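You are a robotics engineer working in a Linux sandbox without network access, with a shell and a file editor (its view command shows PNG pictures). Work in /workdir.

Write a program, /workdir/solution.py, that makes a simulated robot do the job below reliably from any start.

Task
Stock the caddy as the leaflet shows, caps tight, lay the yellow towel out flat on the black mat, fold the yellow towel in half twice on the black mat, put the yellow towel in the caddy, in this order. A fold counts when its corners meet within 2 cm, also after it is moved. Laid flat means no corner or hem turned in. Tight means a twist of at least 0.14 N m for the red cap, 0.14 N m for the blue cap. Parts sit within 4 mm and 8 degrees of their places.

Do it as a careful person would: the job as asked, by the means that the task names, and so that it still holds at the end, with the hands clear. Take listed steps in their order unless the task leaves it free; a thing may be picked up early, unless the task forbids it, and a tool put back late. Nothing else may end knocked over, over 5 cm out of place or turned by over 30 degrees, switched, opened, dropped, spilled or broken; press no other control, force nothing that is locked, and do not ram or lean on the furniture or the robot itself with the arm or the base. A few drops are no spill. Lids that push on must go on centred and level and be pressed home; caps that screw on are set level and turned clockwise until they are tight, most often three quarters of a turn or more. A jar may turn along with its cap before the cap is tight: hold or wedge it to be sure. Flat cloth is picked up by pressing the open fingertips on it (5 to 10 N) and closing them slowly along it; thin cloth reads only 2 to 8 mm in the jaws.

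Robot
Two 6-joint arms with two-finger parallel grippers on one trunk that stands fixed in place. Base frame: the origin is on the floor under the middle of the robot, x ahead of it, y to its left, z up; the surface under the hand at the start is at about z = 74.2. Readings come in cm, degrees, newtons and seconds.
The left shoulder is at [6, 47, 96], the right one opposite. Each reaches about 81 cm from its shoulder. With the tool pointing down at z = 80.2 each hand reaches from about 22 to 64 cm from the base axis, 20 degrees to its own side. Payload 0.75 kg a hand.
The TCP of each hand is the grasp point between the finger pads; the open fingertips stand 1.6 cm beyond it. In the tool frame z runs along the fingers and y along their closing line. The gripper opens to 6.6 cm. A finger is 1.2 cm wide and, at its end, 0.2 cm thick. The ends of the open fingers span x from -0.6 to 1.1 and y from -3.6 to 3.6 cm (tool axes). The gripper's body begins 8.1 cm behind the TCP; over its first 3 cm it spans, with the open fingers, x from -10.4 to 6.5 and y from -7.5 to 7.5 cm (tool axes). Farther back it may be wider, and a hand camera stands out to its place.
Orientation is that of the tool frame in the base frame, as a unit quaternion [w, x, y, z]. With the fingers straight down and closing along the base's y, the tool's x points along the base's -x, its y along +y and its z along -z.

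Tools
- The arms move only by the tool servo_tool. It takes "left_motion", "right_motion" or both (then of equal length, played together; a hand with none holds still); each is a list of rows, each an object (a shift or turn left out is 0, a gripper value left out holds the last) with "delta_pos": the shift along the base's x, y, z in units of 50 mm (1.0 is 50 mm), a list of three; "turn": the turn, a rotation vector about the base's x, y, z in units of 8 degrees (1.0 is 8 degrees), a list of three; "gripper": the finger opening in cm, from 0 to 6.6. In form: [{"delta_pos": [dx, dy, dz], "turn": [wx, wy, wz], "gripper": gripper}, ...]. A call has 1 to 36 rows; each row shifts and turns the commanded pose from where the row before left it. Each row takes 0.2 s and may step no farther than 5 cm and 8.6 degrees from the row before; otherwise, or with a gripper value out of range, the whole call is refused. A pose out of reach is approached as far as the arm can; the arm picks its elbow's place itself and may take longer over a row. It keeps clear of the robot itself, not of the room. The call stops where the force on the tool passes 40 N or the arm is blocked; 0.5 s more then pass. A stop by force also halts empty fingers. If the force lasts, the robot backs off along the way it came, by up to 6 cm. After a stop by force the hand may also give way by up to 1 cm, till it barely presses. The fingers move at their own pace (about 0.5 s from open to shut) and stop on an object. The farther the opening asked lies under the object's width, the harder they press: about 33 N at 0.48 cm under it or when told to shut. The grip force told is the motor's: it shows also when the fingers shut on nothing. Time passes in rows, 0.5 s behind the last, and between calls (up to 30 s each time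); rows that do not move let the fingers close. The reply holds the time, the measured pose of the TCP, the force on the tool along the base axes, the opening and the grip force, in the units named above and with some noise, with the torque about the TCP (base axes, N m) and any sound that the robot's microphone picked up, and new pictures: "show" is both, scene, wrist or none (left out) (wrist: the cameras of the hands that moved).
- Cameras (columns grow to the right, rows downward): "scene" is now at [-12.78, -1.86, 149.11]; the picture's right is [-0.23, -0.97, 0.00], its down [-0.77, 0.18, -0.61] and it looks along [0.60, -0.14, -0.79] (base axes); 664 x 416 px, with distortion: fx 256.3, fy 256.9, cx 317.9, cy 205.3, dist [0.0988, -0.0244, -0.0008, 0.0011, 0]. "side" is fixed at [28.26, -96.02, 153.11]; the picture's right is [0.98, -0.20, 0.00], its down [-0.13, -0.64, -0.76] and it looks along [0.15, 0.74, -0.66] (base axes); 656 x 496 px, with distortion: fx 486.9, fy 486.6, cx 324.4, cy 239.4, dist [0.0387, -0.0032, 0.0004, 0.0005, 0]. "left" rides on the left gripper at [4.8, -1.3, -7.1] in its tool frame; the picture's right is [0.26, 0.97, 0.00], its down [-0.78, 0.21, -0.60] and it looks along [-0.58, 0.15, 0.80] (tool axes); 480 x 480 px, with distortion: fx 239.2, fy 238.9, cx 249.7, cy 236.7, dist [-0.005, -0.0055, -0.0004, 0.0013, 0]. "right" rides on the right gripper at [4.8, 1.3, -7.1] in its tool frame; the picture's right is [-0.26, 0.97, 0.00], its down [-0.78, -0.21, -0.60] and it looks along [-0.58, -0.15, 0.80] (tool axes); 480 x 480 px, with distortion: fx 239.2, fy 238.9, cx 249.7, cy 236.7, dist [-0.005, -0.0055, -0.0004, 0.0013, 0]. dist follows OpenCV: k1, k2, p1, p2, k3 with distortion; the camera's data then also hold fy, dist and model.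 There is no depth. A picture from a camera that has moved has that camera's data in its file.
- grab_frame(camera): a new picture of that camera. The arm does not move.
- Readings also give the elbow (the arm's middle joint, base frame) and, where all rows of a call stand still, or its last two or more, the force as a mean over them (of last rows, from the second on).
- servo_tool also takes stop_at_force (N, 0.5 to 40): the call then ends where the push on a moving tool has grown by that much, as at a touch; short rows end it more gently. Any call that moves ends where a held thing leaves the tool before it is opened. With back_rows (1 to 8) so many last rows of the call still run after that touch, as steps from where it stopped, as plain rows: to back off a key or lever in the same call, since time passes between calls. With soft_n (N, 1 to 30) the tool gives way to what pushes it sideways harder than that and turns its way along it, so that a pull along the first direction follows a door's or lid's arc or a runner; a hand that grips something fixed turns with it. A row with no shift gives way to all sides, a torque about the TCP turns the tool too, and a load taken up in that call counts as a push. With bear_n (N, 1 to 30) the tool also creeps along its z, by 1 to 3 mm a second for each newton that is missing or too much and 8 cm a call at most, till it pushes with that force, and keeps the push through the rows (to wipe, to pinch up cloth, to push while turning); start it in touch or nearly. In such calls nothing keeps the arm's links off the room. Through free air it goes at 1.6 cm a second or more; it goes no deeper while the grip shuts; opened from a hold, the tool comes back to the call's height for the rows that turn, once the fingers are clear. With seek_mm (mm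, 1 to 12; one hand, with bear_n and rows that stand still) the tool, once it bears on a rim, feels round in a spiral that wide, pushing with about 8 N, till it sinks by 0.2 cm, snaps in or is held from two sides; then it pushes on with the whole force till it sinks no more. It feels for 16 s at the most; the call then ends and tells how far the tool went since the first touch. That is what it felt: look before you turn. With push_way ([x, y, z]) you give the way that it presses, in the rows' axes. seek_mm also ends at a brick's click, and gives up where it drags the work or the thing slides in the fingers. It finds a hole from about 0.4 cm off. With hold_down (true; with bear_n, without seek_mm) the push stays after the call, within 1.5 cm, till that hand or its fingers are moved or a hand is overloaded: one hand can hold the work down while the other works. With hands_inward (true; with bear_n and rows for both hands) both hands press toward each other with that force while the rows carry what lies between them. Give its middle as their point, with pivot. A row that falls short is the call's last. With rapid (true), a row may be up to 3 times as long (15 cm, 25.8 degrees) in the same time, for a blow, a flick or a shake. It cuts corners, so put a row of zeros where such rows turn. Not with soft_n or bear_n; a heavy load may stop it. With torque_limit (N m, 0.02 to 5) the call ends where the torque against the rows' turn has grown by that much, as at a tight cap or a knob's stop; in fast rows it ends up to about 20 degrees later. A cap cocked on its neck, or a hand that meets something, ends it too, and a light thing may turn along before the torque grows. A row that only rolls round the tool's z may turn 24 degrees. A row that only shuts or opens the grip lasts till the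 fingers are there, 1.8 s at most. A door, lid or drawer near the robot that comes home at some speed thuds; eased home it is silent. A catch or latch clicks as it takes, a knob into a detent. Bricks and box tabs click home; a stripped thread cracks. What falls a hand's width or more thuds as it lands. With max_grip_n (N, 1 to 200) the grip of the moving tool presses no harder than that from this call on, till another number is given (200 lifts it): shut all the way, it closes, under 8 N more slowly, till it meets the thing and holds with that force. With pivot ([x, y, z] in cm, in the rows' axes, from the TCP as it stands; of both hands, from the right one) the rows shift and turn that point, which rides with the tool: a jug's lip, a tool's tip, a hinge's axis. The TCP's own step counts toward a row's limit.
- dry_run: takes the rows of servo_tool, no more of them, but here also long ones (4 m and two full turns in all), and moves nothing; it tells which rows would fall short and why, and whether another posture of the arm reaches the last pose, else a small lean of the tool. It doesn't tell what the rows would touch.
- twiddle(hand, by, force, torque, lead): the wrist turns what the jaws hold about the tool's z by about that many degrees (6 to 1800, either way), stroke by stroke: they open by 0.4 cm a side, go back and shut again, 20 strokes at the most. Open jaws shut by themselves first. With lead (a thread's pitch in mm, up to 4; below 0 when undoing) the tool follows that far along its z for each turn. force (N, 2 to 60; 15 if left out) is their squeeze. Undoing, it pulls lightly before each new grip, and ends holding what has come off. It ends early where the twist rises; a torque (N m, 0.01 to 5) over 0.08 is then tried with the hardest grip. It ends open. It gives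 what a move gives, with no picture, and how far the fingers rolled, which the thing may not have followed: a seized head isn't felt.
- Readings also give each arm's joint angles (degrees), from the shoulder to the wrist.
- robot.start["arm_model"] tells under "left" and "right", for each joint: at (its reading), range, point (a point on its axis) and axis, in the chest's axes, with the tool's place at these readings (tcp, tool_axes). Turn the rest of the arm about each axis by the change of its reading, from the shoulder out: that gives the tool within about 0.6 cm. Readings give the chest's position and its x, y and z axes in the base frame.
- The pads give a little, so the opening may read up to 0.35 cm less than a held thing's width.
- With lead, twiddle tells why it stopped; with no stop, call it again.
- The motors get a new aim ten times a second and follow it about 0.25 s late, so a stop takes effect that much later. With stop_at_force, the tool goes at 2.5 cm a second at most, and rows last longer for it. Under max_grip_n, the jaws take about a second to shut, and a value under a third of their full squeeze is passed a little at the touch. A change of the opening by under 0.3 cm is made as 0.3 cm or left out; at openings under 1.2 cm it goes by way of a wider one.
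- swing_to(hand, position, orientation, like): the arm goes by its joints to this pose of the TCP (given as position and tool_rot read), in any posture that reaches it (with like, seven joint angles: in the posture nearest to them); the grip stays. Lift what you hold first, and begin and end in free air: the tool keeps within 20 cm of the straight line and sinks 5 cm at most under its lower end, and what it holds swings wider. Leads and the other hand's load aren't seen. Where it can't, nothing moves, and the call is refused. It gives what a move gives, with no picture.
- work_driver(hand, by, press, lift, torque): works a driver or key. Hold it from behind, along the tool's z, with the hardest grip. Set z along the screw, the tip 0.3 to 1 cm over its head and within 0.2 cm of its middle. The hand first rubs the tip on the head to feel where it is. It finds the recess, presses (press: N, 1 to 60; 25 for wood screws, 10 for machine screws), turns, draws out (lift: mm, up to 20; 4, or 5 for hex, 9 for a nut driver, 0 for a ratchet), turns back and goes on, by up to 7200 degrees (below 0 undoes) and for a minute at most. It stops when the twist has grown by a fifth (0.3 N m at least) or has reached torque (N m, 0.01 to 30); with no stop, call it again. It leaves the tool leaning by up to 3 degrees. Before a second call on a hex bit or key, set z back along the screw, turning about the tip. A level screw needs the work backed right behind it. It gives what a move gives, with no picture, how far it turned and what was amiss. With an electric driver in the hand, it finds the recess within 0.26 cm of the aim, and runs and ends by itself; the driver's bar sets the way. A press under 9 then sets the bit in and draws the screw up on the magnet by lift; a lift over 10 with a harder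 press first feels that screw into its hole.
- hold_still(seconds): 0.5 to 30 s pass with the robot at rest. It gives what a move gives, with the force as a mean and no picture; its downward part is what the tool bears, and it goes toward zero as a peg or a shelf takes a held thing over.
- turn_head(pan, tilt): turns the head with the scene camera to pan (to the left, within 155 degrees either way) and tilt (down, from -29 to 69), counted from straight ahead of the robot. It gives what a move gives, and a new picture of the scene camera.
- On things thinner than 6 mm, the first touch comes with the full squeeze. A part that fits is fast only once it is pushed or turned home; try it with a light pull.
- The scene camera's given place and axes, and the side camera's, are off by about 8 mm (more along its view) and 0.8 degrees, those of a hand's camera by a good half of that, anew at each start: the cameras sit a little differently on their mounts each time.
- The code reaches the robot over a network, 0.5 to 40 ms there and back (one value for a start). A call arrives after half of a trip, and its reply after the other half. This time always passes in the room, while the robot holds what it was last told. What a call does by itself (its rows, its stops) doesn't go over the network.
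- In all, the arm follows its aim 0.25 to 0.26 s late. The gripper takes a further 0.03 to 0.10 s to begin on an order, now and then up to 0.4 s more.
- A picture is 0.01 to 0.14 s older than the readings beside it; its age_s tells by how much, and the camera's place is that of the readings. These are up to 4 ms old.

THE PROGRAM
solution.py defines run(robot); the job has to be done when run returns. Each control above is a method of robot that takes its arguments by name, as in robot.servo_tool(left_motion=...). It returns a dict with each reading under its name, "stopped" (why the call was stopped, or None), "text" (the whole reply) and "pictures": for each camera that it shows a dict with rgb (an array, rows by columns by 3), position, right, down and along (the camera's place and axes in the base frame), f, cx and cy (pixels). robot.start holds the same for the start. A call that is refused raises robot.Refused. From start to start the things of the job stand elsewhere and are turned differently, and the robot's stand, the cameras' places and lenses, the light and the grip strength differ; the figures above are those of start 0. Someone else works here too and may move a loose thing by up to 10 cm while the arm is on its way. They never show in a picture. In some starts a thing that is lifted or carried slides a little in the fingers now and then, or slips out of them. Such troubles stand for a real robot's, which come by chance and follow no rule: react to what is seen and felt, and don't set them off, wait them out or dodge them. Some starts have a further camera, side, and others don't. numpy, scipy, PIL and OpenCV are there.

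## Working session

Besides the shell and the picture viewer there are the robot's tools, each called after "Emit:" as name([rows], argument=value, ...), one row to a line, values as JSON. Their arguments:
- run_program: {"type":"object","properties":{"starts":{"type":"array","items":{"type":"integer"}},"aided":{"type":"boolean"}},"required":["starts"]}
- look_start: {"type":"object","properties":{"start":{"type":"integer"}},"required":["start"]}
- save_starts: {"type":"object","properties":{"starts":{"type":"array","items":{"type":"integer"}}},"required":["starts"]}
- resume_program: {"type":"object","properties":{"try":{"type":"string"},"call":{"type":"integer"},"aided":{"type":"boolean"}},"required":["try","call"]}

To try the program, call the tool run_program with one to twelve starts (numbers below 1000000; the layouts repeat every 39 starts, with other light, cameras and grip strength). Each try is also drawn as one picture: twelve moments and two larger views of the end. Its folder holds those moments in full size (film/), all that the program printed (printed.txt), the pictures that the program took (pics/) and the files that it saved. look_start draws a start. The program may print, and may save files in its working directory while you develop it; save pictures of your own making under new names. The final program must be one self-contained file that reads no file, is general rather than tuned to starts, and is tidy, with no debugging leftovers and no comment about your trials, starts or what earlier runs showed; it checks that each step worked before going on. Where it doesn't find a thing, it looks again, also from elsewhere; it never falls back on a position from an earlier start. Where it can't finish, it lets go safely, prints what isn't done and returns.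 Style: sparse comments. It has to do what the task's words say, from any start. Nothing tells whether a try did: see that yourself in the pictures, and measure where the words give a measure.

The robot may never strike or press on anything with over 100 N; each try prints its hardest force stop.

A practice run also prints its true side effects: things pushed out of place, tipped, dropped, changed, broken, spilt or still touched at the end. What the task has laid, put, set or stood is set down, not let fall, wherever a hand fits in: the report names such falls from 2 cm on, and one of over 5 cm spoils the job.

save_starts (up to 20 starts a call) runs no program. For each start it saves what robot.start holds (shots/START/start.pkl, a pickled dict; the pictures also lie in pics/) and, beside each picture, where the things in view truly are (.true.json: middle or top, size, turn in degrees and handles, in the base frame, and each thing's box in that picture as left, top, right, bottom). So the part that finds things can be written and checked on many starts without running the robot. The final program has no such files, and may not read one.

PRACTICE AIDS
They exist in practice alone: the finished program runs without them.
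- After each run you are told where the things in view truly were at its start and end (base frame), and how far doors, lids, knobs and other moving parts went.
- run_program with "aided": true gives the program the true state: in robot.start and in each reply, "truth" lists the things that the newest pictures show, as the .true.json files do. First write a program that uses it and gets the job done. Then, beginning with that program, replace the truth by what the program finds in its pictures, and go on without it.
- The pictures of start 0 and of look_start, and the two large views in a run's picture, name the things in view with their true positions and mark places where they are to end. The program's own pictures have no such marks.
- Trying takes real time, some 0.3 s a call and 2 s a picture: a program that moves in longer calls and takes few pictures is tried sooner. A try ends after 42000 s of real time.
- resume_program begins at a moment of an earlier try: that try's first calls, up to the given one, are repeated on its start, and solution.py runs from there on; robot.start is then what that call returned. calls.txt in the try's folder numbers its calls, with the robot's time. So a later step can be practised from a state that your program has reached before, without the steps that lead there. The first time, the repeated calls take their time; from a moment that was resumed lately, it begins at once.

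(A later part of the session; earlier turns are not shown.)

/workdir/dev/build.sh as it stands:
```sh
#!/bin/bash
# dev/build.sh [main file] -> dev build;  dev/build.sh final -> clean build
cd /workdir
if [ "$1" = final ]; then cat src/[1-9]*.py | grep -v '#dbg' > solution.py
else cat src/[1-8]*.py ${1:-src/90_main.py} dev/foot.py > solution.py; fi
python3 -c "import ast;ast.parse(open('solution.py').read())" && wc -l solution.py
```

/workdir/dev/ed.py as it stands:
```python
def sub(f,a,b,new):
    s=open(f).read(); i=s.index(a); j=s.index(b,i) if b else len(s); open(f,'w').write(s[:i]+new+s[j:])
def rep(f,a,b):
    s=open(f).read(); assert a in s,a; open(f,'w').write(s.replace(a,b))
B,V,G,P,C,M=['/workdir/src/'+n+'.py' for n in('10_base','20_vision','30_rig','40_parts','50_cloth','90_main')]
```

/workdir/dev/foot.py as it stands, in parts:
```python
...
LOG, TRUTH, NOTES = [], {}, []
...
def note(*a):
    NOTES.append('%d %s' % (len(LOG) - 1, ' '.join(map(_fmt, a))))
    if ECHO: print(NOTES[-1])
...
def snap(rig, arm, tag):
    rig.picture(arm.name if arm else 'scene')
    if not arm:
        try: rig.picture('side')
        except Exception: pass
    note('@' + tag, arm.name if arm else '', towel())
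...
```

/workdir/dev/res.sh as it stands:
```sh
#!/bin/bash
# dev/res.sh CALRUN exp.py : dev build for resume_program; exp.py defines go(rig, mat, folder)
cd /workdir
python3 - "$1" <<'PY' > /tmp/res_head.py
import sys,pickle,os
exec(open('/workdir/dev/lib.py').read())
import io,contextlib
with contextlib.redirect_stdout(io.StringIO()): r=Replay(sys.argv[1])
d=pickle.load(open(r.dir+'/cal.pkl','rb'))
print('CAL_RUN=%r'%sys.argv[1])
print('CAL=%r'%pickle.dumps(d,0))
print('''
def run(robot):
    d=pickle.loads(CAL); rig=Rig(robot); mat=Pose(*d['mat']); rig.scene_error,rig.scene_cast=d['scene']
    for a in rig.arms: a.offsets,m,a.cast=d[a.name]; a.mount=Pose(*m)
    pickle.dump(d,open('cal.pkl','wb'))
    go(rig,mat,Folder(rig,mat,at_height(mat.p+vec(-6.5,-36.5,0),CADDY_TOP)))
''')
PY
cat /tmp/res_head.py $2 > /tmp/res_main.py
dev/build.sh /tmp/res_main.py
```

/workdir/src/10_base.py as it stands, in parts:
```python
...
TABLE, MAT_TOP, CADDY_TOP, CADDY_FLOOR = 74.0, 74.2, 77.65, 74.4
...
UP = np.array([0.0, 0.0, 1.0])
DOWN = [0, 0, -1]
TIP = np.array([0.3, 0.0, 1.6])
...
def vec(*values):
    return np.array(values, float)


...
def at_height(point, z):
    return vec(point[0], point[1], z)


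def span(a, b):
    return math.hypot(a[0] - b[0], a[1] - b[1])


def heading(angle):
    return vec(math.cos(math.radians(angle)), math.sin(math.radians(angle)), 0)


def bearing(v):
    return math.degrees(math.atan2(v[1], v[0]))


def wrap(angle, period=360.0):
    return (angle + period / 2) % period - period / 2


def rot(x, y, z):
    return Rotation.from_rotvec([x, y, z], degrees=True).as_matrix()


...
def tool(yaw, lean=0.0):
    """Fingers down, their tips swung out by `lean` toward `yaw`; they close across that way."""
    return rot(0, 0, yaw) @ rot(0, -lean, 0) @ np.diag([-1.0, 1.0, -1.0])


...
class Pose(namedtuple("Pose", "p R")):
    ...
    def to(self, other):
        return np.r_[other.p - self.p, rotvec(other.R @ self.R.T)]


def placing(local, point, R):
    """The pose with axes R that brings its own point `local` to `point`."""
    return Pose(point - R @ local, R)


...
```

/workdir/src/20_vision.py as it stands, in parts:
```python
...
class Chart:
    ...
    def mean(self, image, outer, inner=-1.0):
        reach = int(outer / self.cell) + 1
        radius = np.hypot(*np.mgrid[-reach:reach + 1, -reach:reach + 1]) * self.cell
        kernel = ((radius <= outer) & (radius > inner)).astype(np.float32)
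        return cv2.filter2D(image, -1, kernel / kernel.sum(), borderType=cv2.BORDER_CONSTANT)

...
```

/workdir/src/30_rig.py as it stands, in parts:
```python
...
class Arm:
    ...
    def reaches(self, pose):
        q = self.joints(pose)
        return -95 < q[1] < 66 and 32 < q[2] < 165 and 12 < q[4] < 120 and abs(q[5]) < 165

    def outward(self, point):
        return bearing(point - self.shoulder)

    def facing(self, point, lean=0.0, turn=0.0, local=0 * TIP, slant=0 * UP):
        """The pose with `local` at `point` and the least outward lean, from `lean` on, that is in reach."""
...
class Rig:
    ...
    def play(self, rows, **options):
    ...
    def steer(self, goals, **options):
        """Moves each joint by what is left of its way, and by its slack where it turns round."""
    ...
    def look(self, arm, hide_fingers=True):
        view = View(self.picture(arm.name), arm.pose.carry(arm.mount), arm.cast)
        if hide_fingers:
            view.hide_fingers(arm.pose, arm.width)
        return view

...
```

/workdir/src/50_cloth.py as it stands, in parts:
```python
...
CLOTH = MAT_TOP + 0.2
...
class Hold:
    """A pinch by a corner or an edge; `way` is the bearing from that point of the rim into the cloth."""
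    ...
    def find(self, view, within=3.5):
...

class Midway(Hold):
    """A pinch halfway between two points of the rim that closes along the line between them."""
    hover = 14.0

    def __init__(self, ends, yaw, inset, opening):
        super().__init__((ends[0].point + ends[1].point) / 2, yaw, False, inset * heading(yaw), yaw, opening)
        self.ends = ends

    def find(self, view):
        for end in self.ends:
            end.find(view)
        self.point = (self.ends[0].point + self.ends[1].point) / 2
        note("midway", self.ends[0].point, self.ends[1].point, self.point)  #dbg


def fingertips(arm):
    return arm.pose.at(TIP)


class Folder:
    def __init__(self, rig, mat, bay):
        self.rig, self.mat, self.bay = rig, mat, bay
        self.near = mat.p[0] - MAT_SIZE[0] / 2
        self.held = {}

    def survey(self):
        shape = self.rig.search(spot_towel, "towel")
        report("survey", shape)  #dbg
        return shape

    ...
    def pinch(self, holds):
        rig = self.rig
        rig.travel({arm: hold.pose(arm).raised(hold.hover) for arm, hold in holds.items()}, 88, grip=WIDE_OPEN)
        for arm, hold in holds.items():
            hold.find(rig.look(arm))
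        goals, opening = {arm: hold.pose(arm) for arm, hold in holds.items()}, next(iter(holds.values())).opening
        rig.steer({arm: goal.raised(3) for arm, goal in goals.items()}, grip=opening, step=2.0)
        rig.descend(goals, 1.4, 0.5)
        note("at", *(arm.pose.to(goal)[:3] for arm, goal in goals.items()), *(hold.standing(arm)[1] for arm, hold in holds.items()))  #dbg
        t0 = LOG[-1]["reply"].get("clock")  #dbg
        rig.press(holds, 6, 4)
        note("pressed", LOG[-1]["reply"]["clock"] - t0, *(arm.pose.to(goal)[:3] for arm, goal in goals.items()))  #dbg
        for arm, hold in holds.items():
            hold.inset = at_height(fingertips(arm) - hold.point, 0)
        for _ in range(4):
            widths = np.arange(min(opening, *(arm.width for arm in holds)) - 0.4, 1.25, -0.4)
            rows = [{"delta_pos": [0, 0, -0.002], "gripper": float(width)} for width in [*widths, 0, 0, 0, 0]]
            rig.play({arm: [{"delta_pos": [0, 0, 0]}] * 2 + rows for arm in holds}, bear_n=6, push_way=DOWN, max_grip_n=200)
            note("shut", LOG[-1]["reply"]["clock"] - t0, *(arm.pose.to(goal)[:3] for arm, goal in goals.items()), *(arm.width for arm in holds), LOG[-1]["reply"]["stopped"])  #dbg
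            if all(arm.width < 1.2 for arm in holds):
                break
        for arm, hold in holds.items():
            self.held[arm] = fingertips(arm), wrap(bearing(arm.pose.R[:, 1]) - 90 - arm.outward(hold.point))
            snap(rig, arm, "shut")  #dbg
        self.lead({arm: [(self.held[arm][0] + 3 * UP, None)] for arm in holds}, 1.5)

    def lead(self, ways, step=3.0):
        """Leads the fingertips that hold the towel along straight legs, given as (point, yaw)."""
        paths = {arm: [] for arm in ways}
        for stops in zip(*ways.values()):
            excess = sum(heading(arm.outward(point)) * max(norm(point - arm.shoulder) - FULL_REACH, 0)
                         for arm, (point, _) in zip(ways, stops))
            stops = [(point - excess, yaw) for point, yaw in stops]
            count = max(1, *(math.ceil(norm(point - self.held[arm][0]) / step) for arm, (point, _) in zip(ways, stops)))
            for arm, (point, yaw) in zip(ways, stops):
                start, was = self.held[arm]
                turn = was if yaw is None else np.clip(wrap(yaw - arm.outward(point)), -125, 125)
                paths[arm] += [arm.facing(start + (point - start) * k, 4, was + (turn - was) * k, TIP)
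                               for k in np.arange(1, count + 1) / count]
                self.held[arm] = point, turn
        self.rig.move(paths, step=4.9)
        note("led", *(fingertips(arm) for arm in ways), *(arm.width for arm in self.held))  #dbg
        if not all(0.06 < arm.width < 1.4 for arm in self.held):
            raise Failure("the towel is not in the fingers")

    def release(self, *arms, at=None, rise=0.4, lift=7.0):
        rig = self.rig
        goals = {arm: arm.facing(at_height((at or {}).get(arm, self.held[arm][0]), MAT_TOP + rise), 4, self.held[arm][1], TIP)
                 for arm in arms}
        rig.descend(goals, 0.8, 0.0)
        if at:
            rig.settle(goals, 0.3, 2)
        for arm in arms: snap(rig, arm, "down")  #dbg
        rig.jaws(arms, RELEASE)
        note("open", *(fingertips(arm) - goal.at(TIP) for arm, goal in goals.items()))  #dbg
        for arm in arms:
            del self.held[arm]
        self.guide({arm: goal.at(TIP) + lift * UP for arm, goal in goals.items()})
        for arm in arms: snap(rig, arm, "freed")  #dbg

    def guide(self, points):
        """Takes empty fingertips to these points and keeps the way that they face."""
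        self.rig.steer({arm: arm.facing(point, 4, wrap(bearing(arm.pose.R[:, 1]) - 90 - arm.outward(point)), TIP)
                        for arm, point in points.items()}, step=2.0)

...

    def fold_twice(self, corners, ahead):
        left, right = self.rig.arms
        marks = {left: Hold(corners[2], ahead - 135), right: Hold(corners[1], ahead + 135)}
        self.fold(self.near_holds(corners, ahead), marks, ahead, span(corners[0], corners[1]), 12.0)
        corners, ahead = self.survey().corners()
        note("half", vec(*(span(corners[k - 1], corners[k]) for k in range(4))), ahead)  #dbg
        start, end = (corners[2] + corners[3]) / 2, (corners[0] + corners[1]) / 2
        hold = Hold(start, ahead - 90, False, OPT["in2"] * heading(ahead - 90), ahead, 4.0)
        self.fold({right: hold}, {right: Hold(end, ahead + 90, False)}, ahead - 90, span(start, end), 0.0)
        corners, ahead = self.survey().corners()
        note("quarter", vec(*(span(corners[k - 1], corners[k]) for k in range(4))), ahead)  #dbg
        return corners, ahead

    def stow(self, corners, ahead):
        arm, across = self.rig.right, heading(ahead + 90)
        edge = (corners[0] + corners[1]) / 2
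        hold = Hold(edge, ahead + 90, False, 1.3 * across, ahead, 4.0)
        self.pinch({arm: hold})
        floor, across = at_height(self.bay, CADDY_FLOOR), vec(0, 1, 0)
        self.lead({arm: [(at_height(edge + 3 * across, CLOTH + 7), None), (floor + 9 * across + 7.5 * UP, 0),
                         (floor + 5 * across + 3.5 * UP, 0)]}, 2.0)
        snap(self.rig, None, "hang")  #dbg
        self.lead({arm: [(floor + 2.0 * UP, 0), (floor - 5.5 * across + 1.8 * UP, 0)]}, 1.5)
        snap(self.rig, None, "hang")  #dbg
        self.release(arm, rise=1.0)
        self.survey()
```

View /workdir/v/a.png

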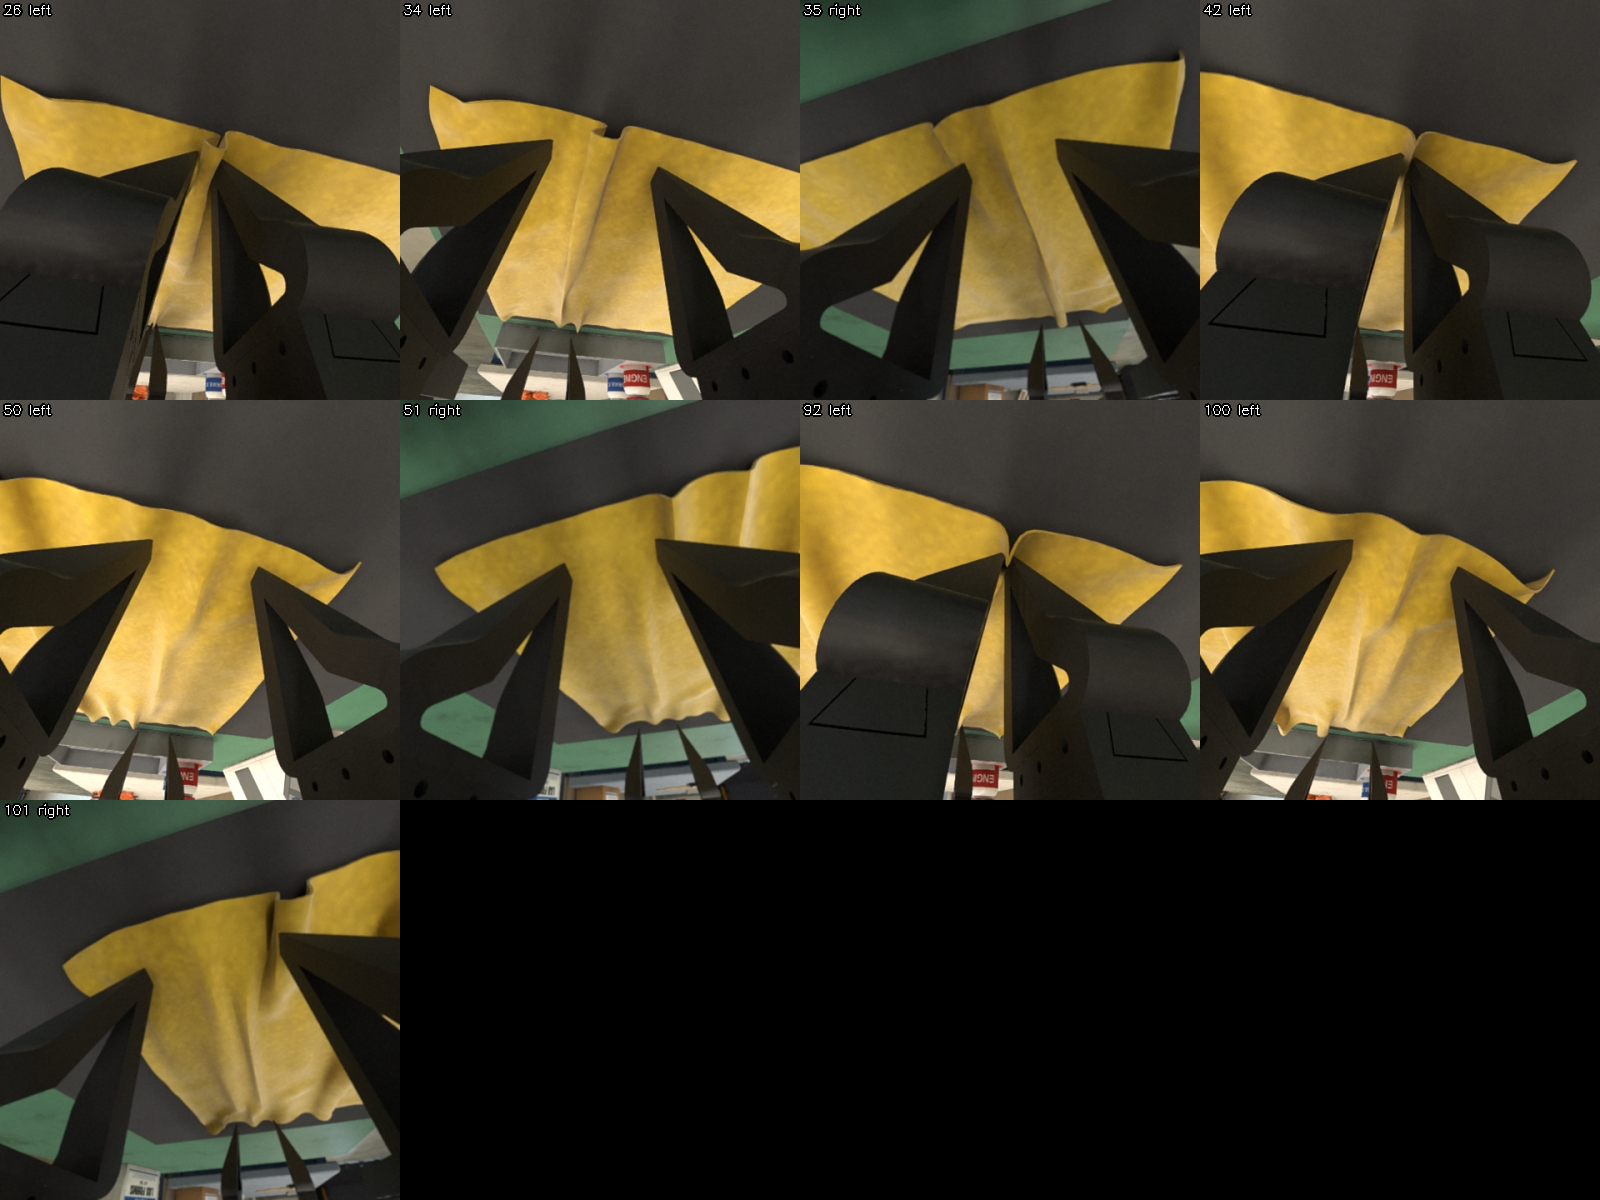

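```bash
cd /workdir
cp src/50_cloth.py dev/cloth_v1.py
python3 - <<'EOF'
exec(open('/workdir/dev/ed.py').read())
sub(C,'class Midway(Hold)','def fingertips(arm)','''class Tab(Hold):
    """A pinch that pushes the rim up against the outer finger; `into` is the bearing on which it closes."""

    def __init__(self, point, way, into, yaw, depth, aside=0.0, opening=3.4, lean=6.0, corner=True):
        super().__init__(point, way, corner, (depth - opening / 2) * heading(into) + aside, yaw, opening)
        self.into, self.lean = into, lean

    def standing(self, arm):
        for lean in np.arange(self.lean, 37, 3):
            pose = placing(TIP, at_height(self.point + self.inset, MAT_TOP), tool(self.yaw, lean))
            if arm.reaches(pose):
                return pose, 0
        return super().standing(arm)

    @property
    def grip(self):
        """Where the inner finger has met the cloth, counted from the rim's point."""
        return self.inset + (self.opening / 2 - 0.2) * heading(self.into)


''')
sub(C,'        for _ in range(4):\n            widths','        for arm, hold in holds.items():\n            self.held[arm]','''        rows = [{"delta_pos": [0, 0, 0]}] * 2 + [{"gripper": 0}] * 2
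        rig.play({arm: rows for arm in holds}, bear_n=6, push_way=DOWN, max_grip_n=30)
        note("shut", LOG[-1]["reply"]["clock"] - t0, *(arm.pose.to(goal)[:3] for arm, goal in goals.items()), *(arm.width for arm in holds), LOG[-1]["reply"]["stopped"])  #dbg
''')
rep(C,'''rig.steer({arm: goal.raised(3) for arm, goal in goals.items()}, grip=opening, step=2.0)''','''rig.play({arm: [{"gripper": hold.opening}] for arm, hold in holds.items()})
        rig.steer({arm: goal.raised(3) for arm, goal in goals.items()}, step=2.0)''')
rep(C,'''        goals, opening = {arm: hold.pose(arm) for arm, hold in holds.items()}, next(iter(holds.values())).opening''','''        goals = {arm: hold.pose(arm) for arm, hold in holds.items()}''')
rep(C,'np.clip(wrap(yaw - arm.outward(point)), -125, 125)','np.clip(wrap(yaw - arm.outward(point)), -150, 150)')
s=open(C).read()
s=s.replace('arm.facing(start + (point - start) * k, 4, was + (turn - was) * k, TIP)','self.holding(arm, start + (point - start) * k, was + (turn - was) * k)')
s=s.replace('arm.facing(at_height((at or {}).get(arm, self.held[arm][0]), MAT_TOP + rise), 4, self.held[arm][1], TIP)','self.holding(arm, at_height((at or {}).get(arm, self.held[arm][0]), MAT_TOP + rise), self.held[arm][1])')
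s=s.replace('arm.facing(point, 4, wrap(bearing(arm.pose.R[:, 1]) - 90 - arm.outward(point)), TIP)','self.holding(arm, point, wrap(bearing(arm.pose.R[:, 1]) - 90 - arm.outward(point)))')
s=s.replace('''        self.held = {}

''','''        self.held, self.splay = {}, 0.0

    def holding(self, arm, point, turn):
        return arm.facing(point, 0 if self.splay else 4, turn, TIP, vec(0, -arm.side * self.splay, 0))

''',1)
s=s.replace('''    def fold_twice(self''','''    def drape(self, holds, turn, hem, way, length):
        """Hangs the towel by two corners, lays its lower half from `hem` along `way`, and comes back over it."""
        self.pinch(holds)
        spin, ahead, across = rot(0, 0, turn), heading(way), heading(way + 90)
        grips = {arm: spin @ hold.grip for arm, hold in holds.items()}
        left, right = self.rig.arms
        apart = span(holds[left].point + holds[left].grip, holds[right].point + holds[right].grip)
        drop = length - np.mean([grip @ ahead for grip in grips.values()])
        middle = at_height(self.held[left][0] + self.held[right][0], 2 * CLOTH) / 2

        def both(centre, share=1.0):
            side = heading(way + 90 - turn * (1 - share)) * apart / 2
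            return {arm: (centre + arm.side * side, hold.yaw + turn * share) for arm, hold in holds.items()}

        def follow(stops, step=3.0):
            self.lead({arm: [stop[arm] for stop in stops] for arm in holds}, step)

        hem = at_height(hem, CLOTH)
        raised = middle + 10 * heading(way - turn) + (drop + 4) * UP
        hanging = hem - ahead + (drop + 4) * UP
        follow([both(middle + 4 * heading(way - turn) + 14 * UP, 0)]
               + [both(raised + (hanging - raised) * k, k) for k in (0, 0.25, 0.5, 0.75, 1, 1, 1)])
        snap(self.rig, None, "hang")  #dbg
        half = length / 2
        follow([both(hem + u * ahead + h * UP) for u, h in ((0, drop + 1), (9, drop - 7), (half + 4.5, drop - half - 1.5))], 2.0)
        snap(self.rig, None, "laid")  #dbg
        follow([both(hem + u * ahead + h * UP) for u, h in ((half - 2, drop - half - 3), (10.5, 7))], 2.0)
        snap(self.rig, None, "over")  #dbg
        ends = {}
        for arm, (point, _) in both(hem + 1.5 * ahead).items():
            mark = Hold(point - (grips[arm] @ across) * across, way - 45 * arm.side)
            mark.find(self.rig.look(arm), 5.0)
            ends[arm] = mark.point + grips[arm]
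            note("end", mark.point, grips[arm], ends[arm])  #dbg
        note("apart", apart, span(ends[left], ends[right]))  #dbg
        self.lead({arm: [(at_height(end, CLOTH + 2.2), holds[arm].yaw + turn)] for arm, end in ends.items()}, 1.5)
        self.release(*holds, at=ends, rise=0.7)

    def fold_twice(self''',1)
open(C,'w').write(s)
sub(C,'    def stow(self',None,'''    def stow(self, corners, ahead):
        arm, edge = self.rig.right, (corners[1] + corners[2]) / 2
        self.pinch({arm: Tab(edge, ahead + 180, ahead + 180, ahead + 90, 3.6, opening=4.8, corner=False)})
        floor, across = at_height(self.bay, CADDY_FLOOR), vec(0, 1, 0)
        self.lead({arm: [(at_height(edge - vec(5, 0, 0), CLOTH + 10), None), (at_height(edge - vec(8, 0, 0), CLOTH + 22), None),
                         (floor + 12 * across + 22 * UP, 0), (floor + 8 * across + 20 * UP, 0), (floor + 8 * across + 20 * UP, 0)]})
        snap(self.rig, None, "hang")  #dbg
        self.lead({arm: [(floor + 8 * across + 15 * UP, 0), (floor + 2 * across + 8 * UP, 0), (floor - 4 * across + 3 * UP, 0),
                         (floor - 6.5 * across + 1.8 * UP, 0)]}, 1.5)
        snap(self.rig, None, "laid")  #dbg
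        self.release(arm, rise=1.0)
        self.survey()


''')
EOF
cat > dev/e4.py <<'EOF'
def go(rig, mat, f):
    left, right = rig.arms
    corners, ahead = f.survey().corners()
    holds = {left: Tab(corners[3], ahead - 45, ahead - 45, ahead - 135, 3.3, opening=3.8),
             right: Tab(corners[0], ahead + 45, ahead, ahead - 90, 2.5, 1.1 * heading(ahead + 90), opening=3.2, lean=0)}
    f.drape(holds, 90 - ahead, vec(f.near + 18, -16, 0), 90, 32.0)
    corners, ahead = f.survey().corners()
    note("half", vec(*(span(corners[k - 1], corners[k]) for k in range(4))), ahead)
    f.splay = 27
    holds = {arm: Tab(corner, ahead - 45 * arm.side, ahead, ahead - 90 * arm.side, 2.8, 1.1 * heading(ahead - 90 * arm.side), opening=4.0, lean=27)
             for arm, corner in ((left, corners[3]), (right, corners[0]))}
    f.drape(holds, -ahead, vec(f.near + 6, -10, 0), 0, 32.0)
    f.splay = 0
    corners, ahead = f.survey().corners()
    note("quarter", vec(*(span(corners[k - 1], corners[k]) for k in range(4))), ahead)
    f.stow(corners, ahead)
EOF
dev/res.sh 010_start10 dev/e4.py; sed -n 1,200p dev/mock.py | head -120
```

```text
1394 solution.py
import sys
exec(open('/workdir/dev/lib.py').read())
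from scipy.spatial.transform import Rotation as Ro
S0=shot(0)
class Mock:
    Refused=RuntimeError
    def __init__(self,mat,seed,S=32.,N=15):
        self.rng=rng=np.random.default_rng(seed); self.mat=mat; self.N=N; self.clock=0.; self.film=[]
        g=np.mgrid[0:N,0:N].reshape(2,-1).T*S/(N-1); self.uv=g; idx=np.arange(N*N).reshape(N,N)
        E=[(idx[:-1],idx[1:],1),(idx[:,:-1],idx[:,1:],1),(idx[:-1,:-1],idx[1:,1:],.7),(idx[1:,:-1],idx[:-1,1:],.7),(idx[:-2],idx[2:],.08),(idx[:,:-2],idx[:,2:],.08)]
        self.a=np.concatenate([e[0].ravel() for e in E]); self.b=np.concatenate([e[1].ravel() for e in E]); self.k=np.concatenate([np.full(e[0].size,e[2]) for e in E])
        self.l=np.linalg.norm(g[self.a]-g[self.b],axis=1)
        self.quads=np.stack([idx[:-1,:-1],idx[1:,:-1],idx[1:,1:],idx[:-1,1:]],-1).reshape(-1,4); self.cs=[idx[0,0],idx[-1,0],idx[-1,-1],idx[0,-1]]
        u,v=(g[:,0]+g[:,1]-S)/2**.5,(g[:,0]-g[:,1])/2**.5
        self.x=np.column_stack([56+v*.3+np.sin(u/3+rng.random()*6),25+u*.6,77+2*np.sin(v*.9)+rng.random(N*N)*.3]); self.v=0*self.x
        self.arms={'left':Arm('left',1),'right':Arm('right',-1)}; self.pose={n:a.parked for n,a in self.arms.items()}; self.w={n:6.6 for n in self.arms}; self.att={n:None for n in self.arms}
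        self.mount={n:rawpose_rel(n) for n in self.arms}
        for _ in range(40): self.step()
        self.start=self.reply()
    def step(self,dt=.025):
        x0=self.x.copy(); self.v[:,2]-=981*dt*.6; self.v*=.9; x=self.x+self.v*dt; n=len(x); push=np.zeros(n)
        for it in range(14):
            d=x[self.b]-x[self.a]; L=np.linalg.norm(d,axis=1)+1e-9; c=d*((L-self.l)/L*self.k*.27)[:,None]
            for j in range(3): x[:,j]+=np.bincount(self.a,c[:,j],n)-np.bincount(self.b,c[:,j],n)
            for nme,at in self.att.items():
                if at is not None:
                    tip=self.pose[nme].at(TIP); r=x-tip; L=np.linalg.norm(r,axis=1)+1e-9; x=tip+r*np.minimum(1,at[1]/L)[:,None]
            pen=np.maximum(74.35-x[:,2],0); x[:,2]+=pen; t=x[:,:2]-x0[:,:2]; L=np.linalg.norm(t,axis=1)+1e-9; push+=pen*.8; use=np.minimum(L,push); push-=use; x[:,:2]-=t*(use/L)[:,None]
        self.v=(x-x0)/dt; self.x=x; self.clock+=dt
    def reply(self,pics={}):
        r={'stopped':None,'clock':self.clock,'pictures':pics,'truth':[{'name':'yellow towel','own_corners':self.x[self.cs].round(1).tolist(),'top_z':round(self.x[:,2].max(),1)}]}
        for n,p in self.pose.items():
            q=Ro.from_matrix(p.R).as_quat(); r[n+'_position']=p.p.tolist(); r[n+'_tool_rot']=[q[3],*q[:3]]; r[n+'_grip_width']=self.w[n] if self.att[n] is None else .25; r[n+'_ft_force']=r[n+'_torque']=[0,0,0]
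        return r
    def servo_tool(self,left_motion=None,right_motion=None,**o):
        M={n:m for n,m in(('left',left_motion),('right',right_motion)) if m}
        assert len({len(m) for m in M.values()})==1 and len(next(iter(M.values())))<=36
        for k in range(len(next(iter(M.values())))):
            for s in range(8):
                for n,m in M.items():
                    d,t=np.array(m[k].get('delta_pos',[0,0,0]))*5,np.array(m[k].get('turn',[0,0,0]))*8; assert norm(d)<=5 and norm(t)<=8.6*(3 if o.get('rapid') else 1)
                    self.pose[n]=self.pose[n].nudged(np.r_[d,t]/8)
                if any(a is not None for a in self.att.values()) or abs(self.v).max()>3: self.step()
                else: self.clock+=.025
            for n,m in M.items():
                q=self.arms[n].joints(self.pose[n])
                if not(-97<q[1]<72 and 20<q[2]<170 and abs(q[4])<124 and abs(q[5])<172) or norm(self.arms[n].forward(q).p-self.pose[n].p)>.1: print('!! limit',n,q,self.pose[n].p)
                w=m[k].get('gripper')
                if w is not None:
                    if w==0 and self.w[n]>0:
                        d=np.linalg.norm((self.x-self.pose[n].at(TIP))[:,:2],axis=1); near=np.where(d<max(1.6,d.min()+.01))[0]
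                        if d.min()<2.2: self.att[n]=(near,np.maximum((np.linalg.norm(self.uv[:,None]-self.uv[near],axis=2)+d[near]*.5).min(1),.01))
                    if w>0: self.att[n]=None
                    self.w[n]=w
            if norm(self.pose['left'].p-self.pose['right'].p)<21: print('!! close',self.pose['left'].p,self.pose['right'].p)
        for _ in range(20): self.step()
        return self.reply()
    def grab_frame(self,camera):
        p=dict(S0['pictures'][camera]); pose=SCENE if camera=='scene' else self.pose[camera].carry(self.mount[camera])
        v=View({**p,'rgb':p['rgb'][:2,:2]},pose,np.zeros(3)); im=np.zeros_like(p['rgb']); im[:]=(72,100,84)
        def poly(pts,col):
            if (pose.local(pts)[:,2]>1).all(): cv2.fillConvexPoly(im,(np.clip(v.project(pts),-3000,3000)*16).astype(np.int32),col,cv2.LINE_AA,4)
        for i in range(6):
            for j in range(6): poly(self.mat.at((np.array([[0,0,0],[1,0,0],[1,1,0],[0,1,0]])+vec(i-3,j-3,0))/6*vec(42,44,0)),(60,60,60))
        for q in self.quads: poly(self.x[q],(200,170,70))
        if camera=='scene': self.film.append(im[80:400,120:520,::-1].copy())
        p.update(rgb=im,position=pose.p,right=pose.R[:,0],down=pose.R[:,1],along=pose.R[:,2]); return self.reply({camera:p})
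def rawpose_rel(n):
    w,x,y,z=S0[n+'_tool_rot']; return Pose(vec(*S0[n+'_position']),Ro.from_quat([x,y,z,w]).as_matrix()).relative(rawpose(S0['pictures'][n]))
SCENE=rawpose(S0['pictures']['scene'])
def setup(mx,my,seed=0):
    mat=upright(vec(mx,my,MAT_TOP)); m=Mock(mat,seed); LOG.clear(); rig=Rig(_Tap(m)); rig.scene_cast=np.zeros(3)
    for a in rig.arms: a.mount,a.cast=m.mount[a.name],np.zeros(3)
    return m,rig,Folder(rig,mat,mat.p+vec(-6.5,-36.5,0))
if __name__=='__main__':
    mx,my=float(sys.argv[1]),float(sys.argv[2]); m,rig,f=setup(mx,my,int(sys.argv[3]))
    ECHO=False
    for kv in sys.argv[4:]: OPT[kv.split('=')[0]]=float(kv.split('=')[1])
    try: f.stow(*f.fold_twice(*f.flatten()))
    except Exception: traceback.print_exc()
    print('\n'.join(n[:150] for n in NOTES if n.split()[1] in('FAIL','kite','second','state','half','quarter','beside','@survey'))); print('clock',m.clock)
    mont(m.film,'/workdir/v/mock.png',6,260)
```

```bash
cd /workdir; ls; ls dev src runs 2>/dev/null
```

```text
dev
pics
runs
shots
solution.py
src
start0
v
dev:
base0.py
build.sh
cal.py
cal2.py
cam.py
cl0.py
cloth_v1.py
e1.py
e2.py
e3.py
e4.py
ed.py
exp2.py
exp3.py
fing.py
foot.py
geo.py
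lg.py
lib.py
m_cap.py
mock.py
mont.py
res.sh
sv.py
t1.py
t10.py
t11.py
t12.py
t2.py
t20.py
t3.py
t4.py
t5.py
t6.py
t7.py
t8.py
t9.py
table.py
tm.py
wv.py

runs:
003_start0
004_start0
004_start5
004_start7
005_start0
005_start1
005_start10
005_start11
005_start19
005_start21
005_start23
005_start32
005_start33
005_start4
005_start6
005_start7
006_start0
006_start10
006_start19
006_start33
007_start10
007_start33
008_start10
008_start5
008_start7
009_start1
009_start10
009_start2
009_start3
009_start4
009_start5
009_start7
010_start0
010_start1
010_start10
010_start11
010_start2
010_start3
010_start4
010_start5
010_start6
010_start7
010_start8
010_start9
011_start10
012_start10
013_start10
014_start10

src:
10_base.py
20_vision.py
30_rig.py
40_parts.py
50_cloth.py
90_main.py
```

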